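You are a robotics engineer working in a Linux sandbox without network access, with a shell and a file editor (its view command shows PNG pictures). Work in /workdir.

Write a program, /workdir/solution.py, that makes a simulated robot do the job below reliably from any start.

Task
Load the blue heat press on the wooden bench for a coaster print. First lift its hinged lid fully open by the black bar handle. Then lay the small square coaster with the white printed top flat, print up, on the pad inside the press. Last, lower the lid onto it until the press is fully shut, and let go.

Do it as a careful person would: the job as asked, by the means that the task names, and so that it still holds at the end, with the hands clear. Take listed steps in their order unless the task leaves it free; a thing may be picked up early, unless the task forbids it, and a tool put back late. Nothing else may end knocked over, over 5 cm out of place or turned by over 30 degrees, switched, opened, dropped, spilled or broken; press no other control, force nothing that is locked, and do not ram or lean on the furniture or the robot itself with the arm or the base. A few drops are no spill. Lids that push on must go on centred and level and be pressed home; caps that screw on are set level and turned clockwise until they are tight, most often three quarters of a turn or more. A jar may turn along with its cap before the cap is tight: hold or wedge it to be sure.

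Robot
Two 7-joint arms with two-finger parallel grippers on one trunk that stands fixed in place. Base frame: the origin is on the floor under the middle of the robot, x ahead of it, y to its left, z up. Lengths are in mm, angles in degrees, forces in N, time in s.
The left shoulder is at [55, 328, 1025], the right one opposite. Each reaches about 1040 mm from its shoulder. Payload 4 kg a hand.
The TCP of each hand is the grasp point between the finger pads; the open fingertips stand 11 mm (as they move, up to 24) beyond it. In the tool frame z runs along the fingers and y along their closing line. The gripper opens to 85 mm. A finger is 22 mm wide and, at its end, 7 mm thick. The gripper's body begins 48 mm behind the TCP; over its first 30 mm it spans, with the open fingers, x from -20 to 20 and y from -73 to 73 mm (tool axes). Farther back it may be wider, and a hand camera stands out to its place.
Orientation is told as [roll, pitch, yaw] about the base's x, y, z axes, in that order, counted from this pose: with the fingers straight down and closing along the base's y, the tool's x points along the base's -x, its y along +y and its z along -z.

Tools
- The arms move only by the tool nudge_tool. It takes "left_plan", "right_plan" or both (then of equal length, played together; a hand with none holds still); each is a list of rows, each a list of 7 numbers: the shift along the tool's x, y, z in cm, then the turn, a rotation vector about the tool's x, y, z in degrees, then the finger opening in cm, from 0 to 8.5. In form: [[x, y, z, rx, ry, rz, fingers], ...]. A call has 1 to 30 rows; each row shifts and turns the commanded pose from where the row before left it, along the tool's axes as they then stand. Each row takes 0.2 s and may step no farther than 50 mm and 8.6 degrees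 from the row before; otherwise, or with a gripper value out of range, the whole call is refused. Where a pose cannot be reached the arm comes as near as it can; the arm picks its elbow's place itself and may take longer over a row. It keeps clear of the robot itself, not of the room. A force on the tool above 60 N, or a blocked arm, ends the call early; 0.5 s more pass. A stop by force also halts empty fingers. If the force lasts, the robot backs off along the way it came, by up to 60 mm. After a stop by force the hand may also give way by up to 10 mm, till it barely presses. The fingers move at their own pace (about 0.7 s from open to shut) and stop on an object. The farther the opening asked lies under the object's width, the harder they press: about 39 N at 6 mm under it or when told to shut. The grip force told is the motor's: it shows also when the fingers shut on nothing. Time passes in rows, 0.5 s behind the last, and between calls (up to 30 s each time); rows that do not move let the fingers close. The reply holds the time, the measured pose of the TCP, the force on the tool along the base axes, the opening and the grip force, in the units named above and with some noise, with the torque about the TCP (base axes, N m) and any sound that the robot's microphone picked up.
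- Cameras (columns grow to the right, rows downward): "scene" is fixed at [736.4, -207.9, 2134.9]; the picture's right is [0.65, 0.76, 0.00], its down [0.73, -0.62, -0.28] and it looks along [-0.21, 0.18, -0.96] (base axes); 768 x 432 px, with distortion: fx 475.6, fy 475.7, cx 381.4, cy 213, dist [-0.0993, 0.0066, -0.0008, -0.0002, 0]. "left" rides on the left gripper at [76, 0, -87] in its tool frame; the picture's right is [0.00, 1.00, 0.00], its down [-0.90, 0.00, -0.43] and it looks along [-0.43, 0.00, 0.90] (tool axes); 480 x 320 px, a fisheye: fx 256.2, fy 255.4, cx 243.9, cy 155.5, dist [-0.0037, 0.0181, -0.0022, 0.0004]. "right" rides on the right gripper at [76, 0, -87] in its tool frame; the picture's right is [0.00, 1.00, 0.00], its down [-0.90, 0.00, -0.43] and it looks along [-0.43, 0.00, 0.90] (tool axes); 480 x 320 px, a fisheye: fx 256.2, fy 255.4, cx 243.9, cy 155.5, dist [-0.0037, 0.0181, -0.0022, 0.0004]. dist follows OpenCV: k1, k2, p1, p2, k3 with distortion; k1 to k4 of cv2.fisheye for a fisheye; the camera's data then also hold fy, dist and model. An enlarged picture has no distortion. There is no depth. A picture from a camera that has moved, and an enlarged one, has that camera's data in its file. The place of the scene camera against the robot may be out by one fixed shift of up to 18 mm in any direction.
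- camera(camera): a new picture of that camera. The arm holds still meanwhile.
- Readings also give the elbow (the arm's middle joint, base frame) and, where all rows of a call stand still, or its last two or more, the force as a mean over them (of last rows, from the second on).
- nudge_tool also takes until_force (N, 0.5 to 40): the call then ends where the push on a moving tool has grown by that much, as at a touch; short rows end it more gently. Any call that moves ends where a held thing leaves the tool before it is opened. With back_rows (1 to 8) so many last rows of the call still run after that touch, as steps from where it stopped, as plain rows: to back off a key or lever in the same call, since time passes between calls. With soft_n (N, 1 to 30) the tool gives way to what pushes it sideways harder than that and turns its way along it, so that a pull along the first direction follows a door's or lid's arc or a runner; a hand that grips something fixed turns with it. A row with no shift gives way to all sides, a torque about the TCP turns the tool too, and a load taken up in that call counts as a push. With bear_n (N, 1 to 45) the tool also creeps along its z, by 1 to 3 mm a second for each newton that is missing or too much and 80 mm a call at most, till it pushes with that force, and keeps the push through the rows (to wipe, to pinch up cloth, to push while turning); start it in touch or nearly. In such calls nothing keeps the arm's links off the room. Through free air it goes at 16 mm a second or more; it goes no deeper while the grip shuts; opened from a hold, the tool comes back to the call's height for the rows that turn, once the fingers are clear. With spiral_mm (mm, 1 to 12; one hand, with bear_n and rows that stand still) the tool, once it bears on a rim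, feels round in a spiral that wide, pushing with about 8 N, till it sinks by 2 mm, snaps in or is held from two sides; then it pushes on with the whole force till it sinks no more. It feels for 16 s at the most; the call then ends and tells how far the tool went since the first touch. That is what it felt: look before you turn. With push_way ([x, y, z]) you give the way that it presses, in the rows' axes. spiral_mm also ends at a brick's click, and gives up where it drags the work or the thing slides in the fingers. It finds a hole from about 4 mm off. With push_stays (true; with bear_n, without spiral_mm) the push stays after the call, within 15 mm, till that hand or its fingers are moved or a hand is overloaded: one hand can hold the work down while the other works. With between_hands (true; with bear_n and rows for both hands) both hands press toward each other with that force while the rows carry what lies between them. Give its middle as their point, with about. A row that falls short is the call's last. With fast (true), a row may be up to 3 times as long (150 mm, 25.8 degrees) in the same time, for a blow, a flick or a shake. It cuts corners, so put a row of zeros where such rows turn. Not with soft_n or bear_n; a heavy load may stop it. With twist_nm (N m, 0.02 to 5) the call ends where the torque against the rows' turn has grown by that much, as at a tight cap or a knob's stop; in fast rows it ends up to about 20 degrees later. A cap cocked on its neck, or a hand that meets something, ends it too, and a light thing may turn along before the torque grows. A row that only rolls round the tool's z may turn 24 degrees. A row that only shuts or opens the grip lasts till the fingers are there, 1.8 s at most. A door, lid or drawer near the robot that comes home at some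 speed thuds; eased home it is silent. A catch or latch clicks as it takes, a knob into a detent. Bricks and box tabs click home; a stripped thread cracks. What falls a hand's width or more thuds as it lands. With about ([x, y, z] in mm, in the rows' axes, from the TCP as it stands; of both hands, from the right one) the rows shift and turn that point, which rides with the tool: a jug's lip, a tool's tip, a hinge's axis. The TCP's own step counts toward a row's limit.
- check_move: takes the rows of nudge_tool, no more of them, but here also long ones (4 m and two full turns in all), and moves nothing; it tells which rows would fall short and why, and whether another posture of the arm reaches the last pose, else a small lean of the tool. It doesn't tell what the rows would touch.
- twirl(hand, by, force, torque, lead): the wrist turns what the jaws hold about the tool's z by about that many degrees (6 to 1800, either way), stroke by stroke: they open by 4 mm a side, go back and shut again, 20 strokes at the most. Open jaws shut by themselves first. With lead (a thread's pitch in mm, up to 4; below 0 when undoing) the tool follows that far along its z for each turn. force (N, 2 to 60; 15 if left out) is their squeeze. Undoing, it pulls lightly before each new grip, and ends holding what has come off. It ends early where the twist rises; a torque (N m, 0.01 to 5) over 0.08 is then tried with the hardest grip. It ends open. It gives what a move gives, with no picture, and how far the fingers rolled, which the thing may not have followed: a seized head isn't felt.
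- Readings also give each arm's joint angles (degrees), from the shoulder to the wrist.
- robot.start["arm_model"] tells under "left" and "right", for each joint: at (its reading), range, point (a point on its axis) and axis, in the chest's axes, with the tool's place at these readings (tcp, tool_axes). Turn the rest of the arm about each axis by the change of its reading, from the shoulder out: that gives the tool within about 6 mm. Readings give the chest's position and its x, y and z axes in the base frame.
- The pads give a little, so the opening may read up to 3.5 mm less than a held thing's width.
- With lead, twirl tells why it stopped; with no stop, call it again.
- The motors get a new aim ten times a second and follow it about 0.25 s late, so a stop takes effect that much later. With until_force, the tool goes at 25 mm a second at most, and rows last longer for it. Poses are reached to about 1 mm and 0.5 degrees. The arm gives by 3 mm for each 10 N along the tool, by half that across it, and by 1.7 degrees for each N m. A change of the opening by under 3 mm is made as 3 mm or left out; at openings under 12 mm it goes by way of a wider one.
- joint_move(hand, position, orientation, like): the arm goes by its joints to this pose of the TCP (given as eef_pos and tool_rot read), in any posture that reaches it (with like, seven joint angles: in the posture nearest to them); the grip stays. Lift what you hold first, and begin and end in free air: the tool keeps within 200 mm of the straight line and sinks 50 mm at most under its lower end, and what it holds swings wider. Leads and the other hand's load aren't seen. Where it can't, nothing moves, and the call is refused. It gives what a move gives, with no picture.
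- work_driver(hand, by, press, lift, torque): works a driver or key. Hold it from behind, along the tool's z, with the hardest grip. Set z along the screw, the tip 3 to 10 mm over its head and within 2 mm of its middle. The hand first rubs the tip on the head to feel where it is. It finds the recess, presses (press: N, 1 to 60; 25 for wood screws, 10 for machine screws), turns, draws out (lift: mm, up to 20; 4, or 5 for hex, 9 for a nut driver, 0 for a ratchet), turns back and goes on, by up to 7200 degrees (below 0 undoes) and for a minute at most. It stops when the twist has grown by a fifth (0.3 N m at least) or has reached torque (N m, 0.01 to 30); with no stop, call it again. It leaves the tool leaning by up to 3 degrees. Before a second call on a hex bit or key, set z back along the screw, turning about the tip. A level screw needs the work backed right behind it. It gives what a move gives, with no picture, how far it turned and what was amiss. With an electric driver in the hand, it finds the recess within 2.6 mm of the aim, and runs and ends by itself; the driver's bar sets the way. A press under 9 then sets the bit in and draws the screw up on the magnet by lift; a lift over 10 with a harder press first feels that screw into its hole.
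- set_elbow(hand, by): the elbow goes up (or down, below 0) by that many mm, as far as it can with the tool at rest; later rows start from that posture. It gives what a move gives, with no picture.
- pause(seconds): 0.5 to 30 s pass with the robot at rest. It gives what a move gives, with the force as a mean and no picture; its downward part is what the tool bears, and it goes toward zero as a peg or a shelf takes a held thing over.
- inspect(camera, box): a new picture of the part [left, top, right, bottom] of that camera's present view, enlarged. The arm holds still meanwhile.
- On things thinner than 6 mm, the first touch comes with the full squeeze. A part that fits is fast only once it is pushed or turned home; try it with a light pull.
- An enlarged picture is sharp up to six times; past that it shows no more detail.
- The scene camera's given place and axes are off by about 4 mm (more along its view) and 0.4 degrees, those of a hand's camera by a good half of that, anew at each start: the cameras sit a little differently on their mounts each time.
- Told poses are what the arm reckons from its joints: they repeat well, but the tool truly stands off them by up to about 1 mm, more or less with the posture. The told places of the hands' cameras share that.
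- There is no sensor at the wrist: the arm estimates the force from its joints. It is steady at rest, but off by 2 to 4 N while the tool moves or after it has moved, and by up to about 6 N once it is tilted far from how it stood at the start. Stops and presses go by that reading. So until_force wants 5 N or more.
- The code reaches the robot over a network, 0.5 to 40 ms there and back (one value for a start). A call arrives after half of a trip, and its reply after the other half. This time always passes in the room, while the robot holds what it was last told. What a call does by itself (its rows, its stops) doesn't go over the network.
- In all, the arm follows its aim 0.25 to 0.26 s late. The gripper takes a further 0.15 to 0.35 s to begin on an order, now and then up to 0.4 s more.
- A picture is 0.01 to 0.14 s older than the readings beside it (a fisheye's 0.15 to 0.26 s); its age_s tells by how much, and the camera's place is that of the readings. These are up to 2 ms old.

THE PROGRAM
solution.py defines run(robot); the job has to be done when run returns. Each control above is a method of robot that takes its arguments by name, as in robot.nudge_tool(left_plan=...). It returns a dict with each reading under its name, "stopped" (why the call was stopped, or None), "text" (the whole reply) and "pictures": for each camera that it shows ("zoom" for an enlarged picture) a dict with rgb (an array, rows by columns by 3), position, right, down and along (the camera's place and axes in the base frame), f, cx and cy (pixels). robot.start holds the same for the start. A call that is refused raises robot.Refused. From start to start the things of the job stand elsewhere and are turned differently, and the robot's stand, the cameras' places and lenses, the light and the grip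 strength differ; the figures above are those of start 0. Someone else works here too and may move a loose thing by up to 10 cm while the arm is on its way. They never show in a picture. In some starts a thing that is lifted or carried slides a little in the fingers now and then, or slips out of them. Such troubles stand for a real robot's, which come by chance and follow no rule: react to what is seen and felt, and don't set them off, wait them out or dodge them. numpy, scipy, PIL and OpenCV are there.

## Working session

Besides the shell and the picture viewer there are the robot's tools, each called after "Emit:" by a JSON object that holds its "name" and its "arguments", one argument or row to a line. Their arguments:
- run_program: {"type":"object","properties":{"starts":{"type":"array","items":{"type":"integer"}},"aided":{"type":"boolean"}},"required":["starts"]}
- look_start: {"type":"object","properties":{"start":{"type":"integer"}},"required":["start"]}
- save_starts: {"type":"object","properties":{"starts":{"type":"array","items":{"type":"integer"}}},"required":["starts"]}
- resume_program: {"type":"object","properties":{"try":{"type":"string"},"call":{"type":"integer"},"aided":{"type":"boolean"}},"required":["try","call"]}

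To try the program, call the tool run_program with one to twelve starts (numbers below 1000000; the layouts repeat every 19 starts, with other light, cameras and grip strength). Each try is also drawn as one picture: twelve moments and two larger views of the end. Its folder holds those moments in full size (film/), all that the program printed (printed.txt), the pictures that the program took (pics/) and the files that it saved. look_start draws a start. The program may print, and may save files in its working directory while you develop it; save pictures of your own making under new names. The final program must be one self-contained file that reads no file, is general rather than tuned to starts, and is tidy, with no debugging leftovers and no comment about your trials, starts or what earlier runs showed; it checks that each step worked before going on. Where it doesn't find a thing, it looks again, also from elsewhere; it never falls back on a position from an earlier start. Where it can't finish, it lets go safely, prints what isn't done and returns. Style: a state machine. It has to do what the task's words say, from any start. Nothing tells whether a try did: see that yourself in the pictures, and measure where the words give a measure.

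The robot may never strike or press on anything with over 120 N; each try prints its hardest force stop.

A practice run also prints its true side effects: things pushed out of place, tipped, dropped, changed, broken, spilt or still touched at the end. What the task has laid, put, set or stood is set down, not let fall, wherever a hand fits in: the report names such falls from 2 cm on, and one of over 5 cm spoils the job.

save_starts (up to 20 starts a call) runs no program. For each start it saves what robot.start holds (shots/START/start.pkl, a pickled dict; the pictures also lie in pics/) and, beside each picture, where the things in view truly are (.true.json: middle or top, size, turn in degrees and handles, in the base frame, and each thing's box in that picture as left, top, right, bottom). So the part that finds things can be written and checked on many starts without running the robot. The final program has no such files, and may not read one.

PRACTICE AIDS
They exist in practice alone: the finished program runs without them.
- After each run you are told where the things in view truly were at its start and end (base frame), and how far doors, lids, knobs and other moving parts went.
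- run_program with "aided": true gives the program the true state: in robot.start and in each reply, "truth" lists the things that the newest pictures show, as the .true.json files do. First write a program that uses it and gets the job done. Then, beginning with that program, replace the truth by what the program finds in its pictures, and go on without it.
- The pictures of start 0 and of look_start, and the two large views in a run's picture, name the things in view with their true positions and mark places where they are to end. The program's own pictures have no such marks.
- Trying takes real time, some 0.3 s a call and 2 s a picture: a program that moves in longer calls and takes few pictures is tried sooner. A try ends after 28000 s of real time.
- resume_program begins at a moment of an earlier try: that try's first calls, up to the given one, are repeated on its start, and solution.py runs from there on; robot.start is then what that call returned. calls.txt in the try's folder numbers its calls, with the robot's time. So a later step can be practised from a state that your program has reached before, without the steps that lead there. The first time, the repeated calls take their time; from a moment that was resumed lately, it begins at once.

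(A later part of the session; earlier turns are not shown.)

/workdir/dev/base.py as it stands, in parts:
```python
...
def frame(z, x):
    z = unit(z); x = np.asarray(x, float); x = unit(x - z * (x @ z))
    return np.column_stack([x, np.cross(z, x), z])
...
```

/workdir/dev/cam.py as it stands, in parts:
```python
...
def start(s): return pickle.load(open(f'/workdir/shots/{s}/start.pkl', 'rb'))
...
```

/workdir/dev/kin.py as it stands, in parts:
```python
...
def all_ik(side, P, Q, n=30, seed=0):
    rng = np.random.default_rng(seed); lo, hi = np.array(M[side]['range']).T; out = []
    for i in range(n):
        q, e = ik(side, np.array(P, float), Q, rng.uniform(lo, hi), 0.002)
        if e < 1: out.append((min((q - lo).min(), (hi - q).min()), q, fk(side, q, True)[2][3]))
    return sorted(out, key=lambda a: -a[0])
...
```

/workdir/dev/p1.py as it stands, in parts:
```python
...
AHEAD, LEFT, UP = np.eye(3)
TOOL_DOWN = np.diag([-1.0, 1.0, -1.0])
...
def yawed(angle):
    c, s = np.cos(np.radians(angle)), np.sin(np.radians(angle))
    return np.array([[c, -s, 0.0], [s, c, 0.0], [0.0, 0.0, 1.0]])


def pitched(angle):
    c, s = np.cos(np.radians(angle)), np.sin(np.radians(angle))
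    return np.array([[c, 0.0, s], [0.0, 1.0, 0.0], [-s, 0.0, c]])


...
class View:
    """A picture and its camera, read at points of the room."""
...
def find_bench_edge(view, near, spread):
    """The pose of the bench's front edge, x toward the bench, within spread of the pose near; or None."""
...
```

```bash
cd /workdir; grep -hE "^(over|edge|watch|back|view)" runs/010_start{0,6,10,13}/printed.txt | sed 's/ F .* q / q /' | cut -c1-190; grep -h -A3 -i "reach" runs/008_start4/printed.txt | cut -c1-300 | head; grep -hE "^(over|low|touch|press|drag|up|turned|pre|in|shut|lift|a|a2|b|c|d|e|out|park|away) " runs/006_start4/printed.txt runs/009_start4/printed.txt | cut -c1-250
```

```text
view right err [-0.7  0.5  0. ] t 6.9 [519.3, -199.5, 1280.0] [0.2, 35.0, -180.0] q [-34.9, 6.4, -68.1, 71.0, 24.2, 76.4, -30.9] stop None
back right err [-0.9 -0.9  1. ] t 24.7 [499.1, -240.9, 1401.0] [46.2, 40.7, -121.9] q [-107.2, 14.4, -147.6, 77.7, 43.0, 66.6, 2.6] stop None
watch right err [-0.  -0.2  0.5] t 26.9 [480.0, -180.2, 1250.5] [0.0, 34.9, 179.8] q [-107.4, 2.7, -137.9, 81.2, 19.7, 70.7, -31.7] stop None
over left err [ 0.5  0.7 -0.6] t 29.1 [561.5, 315.7, 1099.4] [0.1, 0.1, 0.0] q [-149.6, -38.5, -110.0, 60.7, -36.5, 101.5, -153.6] stop None
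edge left err [0.1 0.1 0.1] t 30.2 [570.1, 280.1, 1100.1] [0.2, 0.0, -0.1] q [-147.0, -40.1, -109.5, 58.0, -38.3, 102.9, -157.8] stop None
view right err [0.2 0.3 0.2] t 6.8 [520.2, -199.7, 1280.2] [0.0, 34.7, -179.9] q [-34.3, 6.6, -67.5, 70.6, 24.0, 76.7, -30.6] stop None
back right err [ 0.2 -0.7  0.3] t 23.6 [500.2, -240.7, 1400.3] [46.0, 40.5, -122.2] q [-110.6, 13.8, -149.1, 77.5, 40.9, 65.8, 4.0] stop None
watch right err [ 0.4 -1.1  0.2] t 25.7 [480.4, -181.1, 1250.2] [-0.1, 35.0, 179.8] q [-112.9, 2.9, -142.8, 81.5, 19.3, 70.4, -31.2] stop None
over left err [-0.5 -0.1 -1.7] t 28.2 [526.5, 87.9, 1098.3] [0.3, 0.1, 0.0] q [-125.2, -47.1, -95.8, 54.4, -50.4, 109.7, -175.5] stop None
edge left err [-0.6  0.  -0.3] t 30.2 [569.4, 280.0, 1099.7] [-0.2, 0.0, -0.1] q [-145.0, -44.7, -97.3, 58.2, -47.1, 107.5, -152.9] stop None
view right err [-0.3  0.2 -0.3] t 6.8 [519.7, -199.8, 1279.7] [0.1, 35.0, -179.8] q [-35.0, 6.2, -67.7, 71.1, 23.6, 76.1, -30.3] stop None
back right err [ 0.  -1.   1.3] t 23.8 [500.0, -241.0, 1401.3] [46.2, 40.7, -121.9] q [-106.8, 14.4, -147.2, 77.5, 42.9, 66.5, 2.8] stop None
watch right err [-0.3 -0.   0.4] t 25.9 [479.7, -180.0, 1250.4] [0.2, 35.0, -179.8] q [-109.8, 2.9, -140.3, 81.5, 19.8, 70.5, -31.5] stop None
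over left err [-25.7   0.4   0.7] t 29.0 [678.3, 334.4, 1100.7] [0.0, 0.1, 0.0] q [-175.8, -54.1, -120.0, 14.3, -52.5, 118.0, -170.1] stop None
edge left err [-25.8   0.1   0.5] t 30.8 [544.2, 280.1, 1100.5] [0.0, -0.1, -0.1] q [-142.1, -37.9, -105.7, 64.3, -37.0, 101.0, -155.7] stop None
view right err [ 0.  -0.6  0.6] t 6.7 [420.0, -150.6, 1280.6] [0.1, 34.9, 179.9] q [-38.4, -14.0, -57.6, 77.8, 0.7, 76.9, -22.0] stop None
back right err [ 0.2 -0.9  0.2] t 24.5 [400.2, -190.9, 1400.2] [45.8, 40.5, -122.2] q [-25.0, -27.5, -30.8, 80.4, -5.4, 65.5, 29.2] stop None
watch right err [-0.5 -0.1  0.8] t 26.6 [379.5, -130.1, 1250.8] [0.1, 34.9, 180.0] q [-47.7, -29.0, -51.0, 85.6, -18.7, 77.3, -8.5] stop None
over left err [ 0.3 -0.2 -0.2] t 28.5 [442.3, 197.8, 1099.8] [0.2, 0.1, 0.1] q [-113.6, -31.9, -93.2, 80.7, -31.9, 96.2, -164.1] stop None
edge left err [-0.3  0.5 -0.2] t 29.8 [469.7, 280.5, 1099.8] [-0.1, 0.0, 0.0] q [-127.9, -30.7, -97.5, 79.4, -30.7, 95.3, -154.0] stop None
left hand out of reach, approached as far as the arm can: row 4 (row 4: joint 1, 7 at its end (1 is at the shoulder); short by 21.0 mm and 1.0 degrees)
right_eef_pos: [419.4, -299.8, 1200.4]
right_tool_rot: [-15.9, 31.4, 171.2]
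right_force: [-1.1, -0.8, -1.1]
over left err [-0.5  1.  -1.8] t 35.0 [486.5, 35.0, 1098.2] [0.0, -0.1, -0.5] F [-0.3, -1.2, 0.9] M [0.03, -0.1, -0.27] w 40.4 0.1 q [67.2, 54.1, 104.2, 60.0, -62.6, 117.7, -175.2] stop None
low left err [-0.1  0.1  0.3] t 36.8 [486.9, 34.1, 945.3] [-0.2, -0.1, 0.0] F [0.8, 0.1, 1.6] M [-0.01, 0.1, -0.17] w 40.4 0.0 q [73.0, 63.7, 97.1, 81.7, -64.8, 100.0, -167.5] stop None
touch left err [0. 0. 0.] t 39.8 [487.5, 34.1, 926.7] [-0.1, -0.1, 0.0] F [1.0, -0.1, 2.8] M [-0.16, 0.32, 0.03] w 40.8 0.0 q [73.2, 65.5, 96.8, 83.4, -66.3, 98.9, -166.5] stop stopped in row 12 (left hand): the force on the tool changed by as much a
press left err [0.5 0.3 3. ] t 40.5 [487.5, 34.3, 926.7] [-0.2, -0.2, 0.0] F [2.6, -1.0, 7.5] M [-0.14, 0.31, 0.06] w 40.8 0.5 q [73.3, 65.5, 96.8, 83.6, -66.3, 98.6, -166.4] stop None
drag left err [-0.1 -1.7  3.1] t 46.0 [449.9, 278.3, 926.8] [-0.1, -0.1, -33.9] F [2.1, -2.8, 7.6] M [-0.12, 0.2, -0.12] w 40.8 0.6 q [59.3, 51.6, 95.4, 108.5, -52.0, 82.9, -97.6] stop None
drag left err [1.6 0.1 3.4] t 48.8 [366.6, 280.1, 927.1] [0.2, -0.1, -33.8] F [4.1, -0.1, 8.3] M [-0.08, 0.09, -0.11] w 40.8 1.1 q [70.5, 48.1, 105.3, 122.4, -47.1, 78.7, -92.8] stop None
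up left err [-0.  -0.6  0.7] t 51.5 [365.0, 279.4, 1054.4] [0.4, 0.3, 0.0] F [0.6, -0.3, 0.2] M [0.0, 0.09, -0.36] w 40.4 0.1 q [71.7, 47.5, 122.3, 105.5, -38.9, 101.3, -127.9] stop None
turned left err [-0.2 -0.4  0.4] t 54.7 [277.2, 359.8, 1102.9] [-90.0, 0.1, 31.9] F [-0.3, 1.9, -3.5] M [-0.43, -0.12, -0.3] w 30.4 0.0 q [56.6, -40.9, 123.0, 134.7, -38.7, 81.3, -127.5] stop None
pre left err [-0.7 -0.7  0.7] t 56.6 [276.7, 359.5, 903.2] [-90.2, 0.1, 31.9] F [-1.3, 2.3, -3.3] M [-0.55, 0.12, -0.2] w 30.4 0.0 q [68.5, -74.7, 145.1, 131.8, -20.9, 56.8, -113.6] stop None
in left err [-0.9  0.3  0.4] t 59.9 [313.6, 301.1, 902.9] [-89.9, 0.1, 31.8] F [0.1, 2.6, -3.7] M [-0.58, -0.1, -0.48] w 30.4 0.1 q [74.3, -81.6, 140.8, 139.7, -28.2, 39.8, -108.7] stop None
shut left err [-1.   0.2  0.5] t 61.3 [313.5, 301.0, 903.0] [-89.9, 0.1, 31.8] F [0.0, 2.4, -3.7] M [-0.51, -0.06, -0.44] w 4.8 25.6 q [74.3, -81.6, 140.8, 139.8, -28.3, 39.7, -108.7] stop None
lift left err [-0.9  0.2  1. ] t 62.3 [313.6, 301.0, 923.5] [-89.8, 0.2, 31.8] F [0.1, 2.1, -4.7] M [-0.44, -0.04, -0.5] w 4.8 25.1 q [73.8, -78.5, 138.3, 141.3, -30.2, 40.5, -109.9] stop None
turned left err [-0.1  0.4 -0.1] t 84.4 [571.9, -45.6, 1104.9] [-32.0, -0.3, 40.3] F [1.2, -0.4, -1.1] M [0.05, 0.27, -0.07] w 0.0 22.8 q [4.4, 30.1, -47.7, 73.8, -157.8, -53.3, -90.1] stop None
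low left err [ 0.2 -0.5  0.3] t 85.8 [587.8, -121.3, 1034.4] [-31.9, -0.3, 40.2] F [-0.4, 1.0, 0.2] M [-0.22, 0.21, -0.18] w 0.0 22.6 q [16.8, 39.0, -41.0, 70.7, -150.4, -47.4, -98.2] stop None
touch left err [0. 0. 0.] t 88.7 [587.9, -120.3, 1019.2] [-31.9, -0.3, 40.3] F [0.3, 0.8, 1.7] M [-0.09, 0.02, -0.08] w 0.0 22.5 q [16.6, 39.5, -40.5, 72.7, -149.8, -45.0, -99.0] stop stopped in row 12 (left hand): the force on the tool changed by as
press left err [-0.2 -0.7  2.4] t 89.5 [587.7, -121.0, 1019.1] [-32.2, -0.3, 40.3] F [0.1, 1.0, 4.1] M [-0.13, 0.08, 0.01] w 0.0 21.8 q [16.6, 39.4, -40.4, 73.0, -149.6, -44.5, -99.2] stop None
drag left err [-0.6  0.6  2.4] t 91.8 [587.3, -189.7, 1019.1] [-32.0, -0.3, 40.3] F [-0.4, 2.5, 2.0] M [-0.16, 0.28, -0.31] w 0.0 22.4 q [26.5, 44.9, -37.7, 61.3, -147.2, -50.1, -102.5] stop None
drag left err [-1.   1.2  2.5] t 94.1 [586.9, -259.1, 1019.2] [-32.0, -0.3, 40.3] F [0.1, 1.8, 3.7] M [-0.13, 0.15, -0.23] w 0.0 22.5 q [36.0, 52.1, -35.8, 45.5, -145.3, -57.3, -103.1] stop None
away left err [-0.2  1.5 -1. ] t 97.0 [507.7, -108.8, 1095.7] [-32.3, 0.1, 39.8] F [1.1, 0.6, -0.9] M [-0.01, 0.15, -0.07] w 0.0 23.0 q [14.4, 27.8, -45.6, 78.4, -154.1, -50.1, -101.8] stop None
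park left err [ 2.1  2.4 -2.3] t 100.2 [452.1, 252.4, 1147.7] [-32.3, 0.1, 39.8] F [0.8, 0.9, -1.1] M [-0.21, 0.23, -0.23] w 0.0 22.6 q [-75.5, 38.1, -115.1, 98.1, -151.9, -66.8, -78.4] stop None
in right err [-0.7  1.3 -1.6] t 107.9 [715.6, -288.7, 1358.0] [45.6, 40.2, -122.2] F [-1.6, 1.0, -3.7] M [-0.2, -0.31, -0.13] w 64.0 2.0 q [4.6, 13.0, -1.6, 60.7, 7.2, 48.9, 32.5] stop None
```

```bash
cd /workdir; cat > dev/p2.py <<'E'


# ---------------------------------------------------------------- arms

class Trouble(Exception):
    """A step that cannot be done."""


def hand(heading, pitch, roll):
    """Tool axes for fingers pitched down from a heading; at roll 0 the camera is on top, at 90 on the right."""
    return yawed(heading) @ pitched(pitch) @ np.column_stack([UP, -LEFT, AHEAD]) @ yawed(roll)


def turn_between(a, b):
    return Rotation.from_matrix(a.T @ b).as_rotvec(degrees=True)


class Arm:
    """One arm, moved to poses of the base frame. aim and aim_axes are its commanded pose."""

    def __init__(self, robot, side):
        self.robot, self.side = robot, side
        self.opening = OPEN
        self.read(robot.start)
        self.aim, self.aim_axes = self.position, self.axes

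    def read(self, reply):
        self.position = np.array(reply[self.side + "_eef_pos"], float)
        self.axes = Rotation.from_euler("xyz", reply[self.side + "_tool_rot"], degrees=True).as_matrix() @ TOOL_DOWN
        self.force = np.array(reply[self.side + "_force"], float)
        self.width = reply[self.side + "_gripper_width"]
        self.stopped, self.text = reply["stopped"], reply["text"]

    def look(self):
        return View(self.robot.camera(camera=self.side)["pictures"][self.side])

    def follow(self, poses, step=40.0, turn=7.0, **guards):
        """Moves through (position, axes) pairs; tells whether the hand got to the last one."""
        waypoints = []
        position, axes = self.aim, self.aim_axes
        for goal, goal_axes in poses:
            rotation = turn_between(axes, goal_axes)
            count = int(max(np.linalg.norm(goal - position) / step, np.linalg.norm(rotation) / turn)) + 1
            for share in np.arange(1, count + 1) / count:
                waypoints.append((position + share * (goal - position),
                                  axes @ Rotation.from_rotvec(share * rotation, degrees=True).as_matrix()))
            position, axes = waypoints[-1]
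        return all(self.send(waypoints[i:i + 30], guards) for i in range(0, len(waypoints), 30))

    def send(self, waypoints, guards):
        rows = []
        position, axes = self.aim, self.aim_axes
        for goal, goal_axes in waypoints:
            rows.append(np.r_[(goal - position) @ axes / 10, turn_between(axes, goal_axes), self.opening / 10].tolist())
            position, axes = goal, goal_axes
        self.read(self.robot.nudge_tool(**{self.side + "_plan": rows}, **guards))
        give = np.linalg.norm(self.force)
        arrived = (not self.stopped and np.linalg.norm(self.position - position) < 5 + 0.4 * give
                   and np.linalg.norm(turn_between(self.axes, axes)) < 3 + 0.1 * give)
        self.aim, self.aim_axes = (position, axes) if arrived else (self.position, self.axes)
        return arrived

    def go(self, position, axes=None, **how):
        return self.follow([(position, self.aim_axes if axes is None else axes)], **how)

    def shift(self, by, **how):
        return self.go(self.aim + by, **how)

    def rise_to(self, height):
        return self.aim[2] > height - 2 or self.shift((height - self.aim[2]) * UP)

    def fingers(self, opening):
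        if opening != self.opening:
            self.opening = opening
            self.shift(np.zeros(3))

    def swing(self, position, axes, posture):
        """Goes by the joints to a pose, in the posture nearest to the given one; tells whether it did."""
        angles = Rotation.from_matrix(axes @ TOOL_DOWN.T).as_euler("xyz", degrees=True)
        try:
            self.read(self.robot.joint_move(hand=self.side, position=position.tolist(),
                                            orientation=angles.tolist(), like=posture))
        except self.robot.Refused:
            return False
        arrived = not self.stopped and np.linalg.norm(self.position - position) < 5
        self.aim, self.aim_axes = (position, axes) if arrived else (self.position, self.axes)
        return arrived
E
sed -i 's/^TOOL_DOWN = .*/&\nOPEN, SHUT = 85.0, 0.0/' dev/p1.py
cat > /tmp/k.py <<'E'
import sys; sys.path.insert(0,'dev')
import numpy as np, kin
exec(open('dev/p1.py').read()+open('dev/p2.py').read())
np.set_printoptions(suppress=True,precision=0,linewidth=200)
def show(tag,P,Q,like):
    q,e=kin.ik('left',np.array(P,float),Q,np.array(like,float),0.01); print(tag,P,q,round(e,1),'elbow',kin.fk('left',q,True)[2][3]); return q
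show('survey',[388,250,1170],hand(0,65,0),[0,10,0,90,0,60,20])
show('survey',[488,250,1170],hand(0,65,0),[0,10,0,90,0,60,20])
for e,y in ((355,272),(355,350),(405,240),(455,190),(455,300),(455,380)):
    G=hand(-65,0,90); g=np.array([e-17,y+14,902.5])-24*G[:,2]
    q=show('high',g-70*G[:,2]+[0,0,300],G,[-123,41,-57,135,-39,81,-127])
    q=show('  in',g,G,[-105,80,-39,140,-28,40,-109])
    r=kin.all_ik('left',g,G,20)
    for m,q,el in r[:3]: print('      best',round(m),q,el)
E
python3 /tmp/k.py
```

```text
survey [388, 250, 1170] [ -2. -14. -16. 100.   2.  69. -15.] 0.0 elbow [ -46.  332. 1432.]
survey [488, 250, 1170] [  7.  -1.  -8.  90.   7.  67. -16.] 0.0 elbow [  55.  336. 1446.]
high [ 298.  371. 1202.] [-119.   32.  -66.  118.  -49.   96. -144.] 0.0 elbow [ -54.  520. 1383.]
  in [328. 308. 902.] [ -96.   79.  -43.  130.  -30.   47. -115.] 0.0 elbow [  13.  740. 1107.]
      best 13 [-61.  65.   2. 132. 126. -82. 104.] [ 242.  664. 1204.]
      best 13 [-56.  65.   8. 132. -55.  86. -72.] [ 268.  649. 1203.]
      best 13 [-43.  68.  24. 132. -56. 100. -63.] [ 343.  600. 1181.]
high [ 298.  449. 1202.] [-114.   39.  -61.  105.  -44.  101. -150.] 0.0 elbow [ -55.  566. 1354.]
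  in [328. 386. 902.] [ -98.   75.  -41.  118.  -26.   64. -122.] 0.0 elbow [  -1.  731. 1138.]
      best 25 [  84.  -71.  147.  120.  -29.   68. -113.] [  39.  725. 1168.]
      best 25 [  80.  -74.  140.  120.  -24.   64. -120.] [   5.  730. 1143.]
      best 24 [  72.  -83.  128.  121.  -12.   59. -136.] [ -51.  732. 1085.]
high [ 348.  339. 1202.] [-110.   32.  -68.  119.  -55.   87. -144.] 0.0 elbow [ -24.  533. 1384.]
  in [378. 276. 902.] [ -88.   84.  -49.  130.  -37.   38. -114.] 0.0 elbow [  66.  748. 1074.]
      best 14 [-54.  65.  -4. 131. 115. -80. 103.] [ 282.  639. 1204.]
      best 14 [-54.  65.  -5. 131. -64.  79. -77.] [ 278.  643. 1203.]
      best 13 [100. -73. 148. 132. -50.  53. -94.] [ 145.  723. 1149.]
high [ 398.  289. 1202.] [-100.   32.  -70.  122.  -63.   76. -142.] 0.0 elbow [  14.  541. 1386.]
  in [428. 226. 902.] [ -79.   92.  -58.  130.  -44.   25. -112.] 0.0 elbow [ 129.  745. 1019.]
      best 14 [-43.  65.  -8. 131. 103. -79. 104.] [ 334.  596. 1202.]
      best 14 [-38.  65.  -2. 131. -78.  85. -75.] [ 356.  569. 1205.]
      best 13 [116. -72. 151. 132. 112. -56.  97.] [ 248.  682. 1159.]
high [ 398.  399. 1202.] [-100.   40.  -63.  106.  -51.   86. -151.] 0.0 elbow [   6.  589. 1352.]
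  in [428. 336. 902.] [ -85.   80.  -49.  117.  -35.   51. -122.] 0.0 elbow [  90.  742. 1103.]
      best 26 [ 102.  -71.  147.  119.  -46.   63. -107.] [ 157.  715. 1166.]
      best 26 [  87.  -87.  123.  119.  -21.   45. -135.] [  56.  750. 1054.]
      best 23 [ 90. -83. 127. 119. 152. -48.  52.] [  74.  747. 1082.]
high [ 398.  479. 1202.] [ -98.   46.  -59.   92.  -46.   94. -157.] 0.0 elbow [  11.  623. 1322.]
  in [428. 416. 902.] [ -87.   78.  -46.  104.  -31.   65. -129.] 0.0 elbow [  74.  740. 1120.]
      best 35 [  85.  -84.  124.  107.  -18.   60. -140.] [  37.  748. 1072.]
      best 33 [  94.  -73.  142.  107.  -35.   70. -121.] [ 108.  729. 1152.]
      best 26 [ 99. -70. 149. 106. 140. -75.  64.] [ 138.  716. 1173.]
```

```bash
cd /workdir; cat > dev/e9.py <<'E'


def run(robot):
    L = Arm(robot, 'left')
    t = robot.start['truth']; t = t.get('things', t) if isinstance(t, dict) else t
    pv = [x for x in t if x['name'] == 'heat press lid'][0]['pivot']; e = pv[0] - 470
    def q(tag):
        r = robot.pause(seconds=0.5); print(tag, L.position.round(1), L.force, r['left_joint angles'], L.stopped and L.stopped[:40])
    L.rise_to(1200)
    print(L.swing(np.array([e + 40, 250, 1200.]), hand(0, 65, 0), [0, 10, 0, 90, 0, 65, -15])); q('survey')
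    v = L.look(); print('edge', find_bench_edge(v, np.array([e, 250, 900, 0.]), 60).round(1) - [e, 0, 0, 0])
    L.opening = 0
    L.go(np.array([e + 30, 170, 1080.]), hand(0, 90, 0)); q('hover')
    v = L.look(); print('edge', find_bench_edge(v, np.array([e, 250, 900, 0.]), 60).round(1) - [e, 0, 0, 0])
    L.go(np.array([e + 30, 170, 935.])); L.shift(-25 * UP, step=2, until_force=6); q('top')
    L.shift(15 * UP); L.shift(-60 * AHEAD); L.go(np.array([e - 30, 170, 912.]))
    L.shift(30 * AHEAD, step=1.5, until_force=6); q('side'); print('touch edge', L.position[0] + 11 - e)
    L.shift(-15 * AHEAD); L.rise_to(1150)
E
cat dev/p1.py dev/p2.py dev/e9.py > solution.py
```

```text
(no output)
```

Emit:
{"name": "run_program", "arguments": {
  "starts": [0,2],
  "aided": true
}}

```text
start 0: the program ran to its end; ended at 28 s after 17 calls; force stops 0; side effects: none; picture: runs/011_start0/film.png
truly, at the start (base frame, mm): heat press lid middle [712.0, -200.0, 1024.0], turned to -0.0 degrees (shut 0.0, open 60.0); wood coaster middle [541.0, 315.0, 902.0], turned 160.0 degrees; steel tumbler middle [560.0, 450.0, 965.0], turned 0.0 degrees; heat press power switch middle [503.0, -80.0, 948.0], turned to -20.0 degrees (shut -20.0, open 20.0); heat press middle [750.0, -200.0, 975.0], turned -90.0 degrees
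truly, at the end (base frame, mm): heat press lid middle [712.0, -200.0, 1024.0], turned to -0.0 degrees (shut 0.0, open 60.0); wood coaster middle [541.0, 315.0, 902.0], turned 160.0 degrees; heat press power switch middle [503.0, -80.0, 948.0], turned to -20.0 degrees (shut -20.0, open 20.0); steel tumbler middle [560.0, 450.0, 965.0], turned 0.0 degrees; heat press middle [750.0, -200.0, 975.0], turned -90.0 degrees
truly, parts that move: heat press lid turns from 0 (shut) to 60 (open) degrees: -0 at the start, -0 to -0 on the way, -0 at the end; heat press power switch turns from -20 (shut) to 20 (open) degrees: -20 at the start, -20 to -20 on the way, -20 at the end; tumbler press power switch turns from -20 (shut) to 20 (open) degrees: -20 at the start, -20 to -20 on the way, -20 at the end; blank cabinet left door turns from 0 (shut) to 100 (open) degrees: 0 at the start, 0 to 0 on the way, 0 at the end
True
survey [ 489.6  249.9 1200. ] [0.3 0.7 0.1] [-10.2, 0.4, -25.0, 83.2, 6.6, 72.3, -15.4] None
edge [ 6.4e+00  2.5e+02  9.0e+02 -1.0e-01]
hover [ 479.7  170.  1080.3] [-0.5  0.6  0.3] [2.1, 21.5, -28.4, 76.2, 10.1, 84.9, -29.5] None
edge [ 7.6e+00  2.5e+02  9.0e+02 -3.0e-01]
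top [480.  169.7 923.8] [-0.1  0.   0.1] [2.7, 29.0, -26.8, 95.7, 14.8, 59.0, -34.0] stopped in row 9 (left hand): the force 
side [444.3 169.7 911.8] [-1.3 -0.7 -0.5] [3.6, 26.0, -26.4, 103.1, 13.9, 54.3, -35.6] stopped in row 21 (left hand): the force
touch edge 5.300000000000011

start 2: the program ran to its end; ended at 28 s after 17 calls; force stops 0; side effects: none; picture: runs/011_start2/film.png
truly, at the start (base frame, mm): heat press lid middle [662.0, -250.0, 1024.0], turned to -0.0 degrees (shut 0.0, open 60.0); wood coaster middle [637.0, 282.0, 902.0], turned 22.0 degrees; steel tumbler middle [510.0, 400.0, 965.0], turned 0.0 degrees; heat press power switch middle [453.0, -130.0, 948.0], turned to -20.0 degrees (shut -20.0, open 20.0); heat press middle [700.0, -250.0, 975.0], turned -90.0 degrees; tumbler press power switch middle [713.0, 445.0, 959.0], turned to -20.0 degrees (shut -20.0, open 20.0); steel tumbler middle [510.0, 700.0, 965.0], turned 0.0 degrees
truly, at the end (base frame, mm): heat press lid middle [662.0, -250.0, 1024.0], turned to -0.0 degrees (shut 0.0, open 60.0); wood coaster middle [637.0, 282.0, 902.0], turned 22.0 degrees; heat press power switch middle [453.0, -130.0, 948.0], turned to -20.0 degrees (shut -20.0, open 20.0); steel tumbler middle [510.0, 400.0, 965.0], turned 0.0 degrees; heat press middle [700.0, -250.0, 975.0], turned -90.0 degrees
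truly, parts that move: heat press lid turns from 0 (shut) to 60 (open) degrees: -0 at the start, -0 to -0 on the way, -0 at the end; heat press power switch turns from -20 (shut) to 20 (open) degrees: -20 at the start, -20 to -20 on the way, -20 at the end; tumbler press power switch turns from -20 (shut) to 20 (open) degrees: -20 at the start, -20 to -20 on the way, -20 at the end
True
survey [ 439.9  250.1 1199.7] [ 1.6 -2.2 -0.3] [7.8, -6.8, -8.3, 89.9, 6.3, 72.7, -17.0] None
edge [ 1.5e+00  2.5e+02  9.0e+02 -1.0e-01]
hover [ 429.2  169.5 1079.8] [ 0.7 -2.   1.5] [13.2, 13.0, -12.9, 85.7, 3.0, 81.4, -26.3] None
edge [ 5.8e+00  2.5e+02  9.0e+02 -1.0e-01]
top [429.8 169.3 923.5] [ 0.2 -0.7  3.9] [14.4, 21.4, -11.9, 105.0, 5.4, 54.1, -28.8] stopped in row 9 (left hand): the force 
side [394.1 171.  912.4] [-1.6 -1.2  0.6] [15.7, 18.7, -12.3, 111.9, 5.2, 49.9, -30.8] stopped in row 21 (left hand): the force
touch edge 5.100000000000023
```

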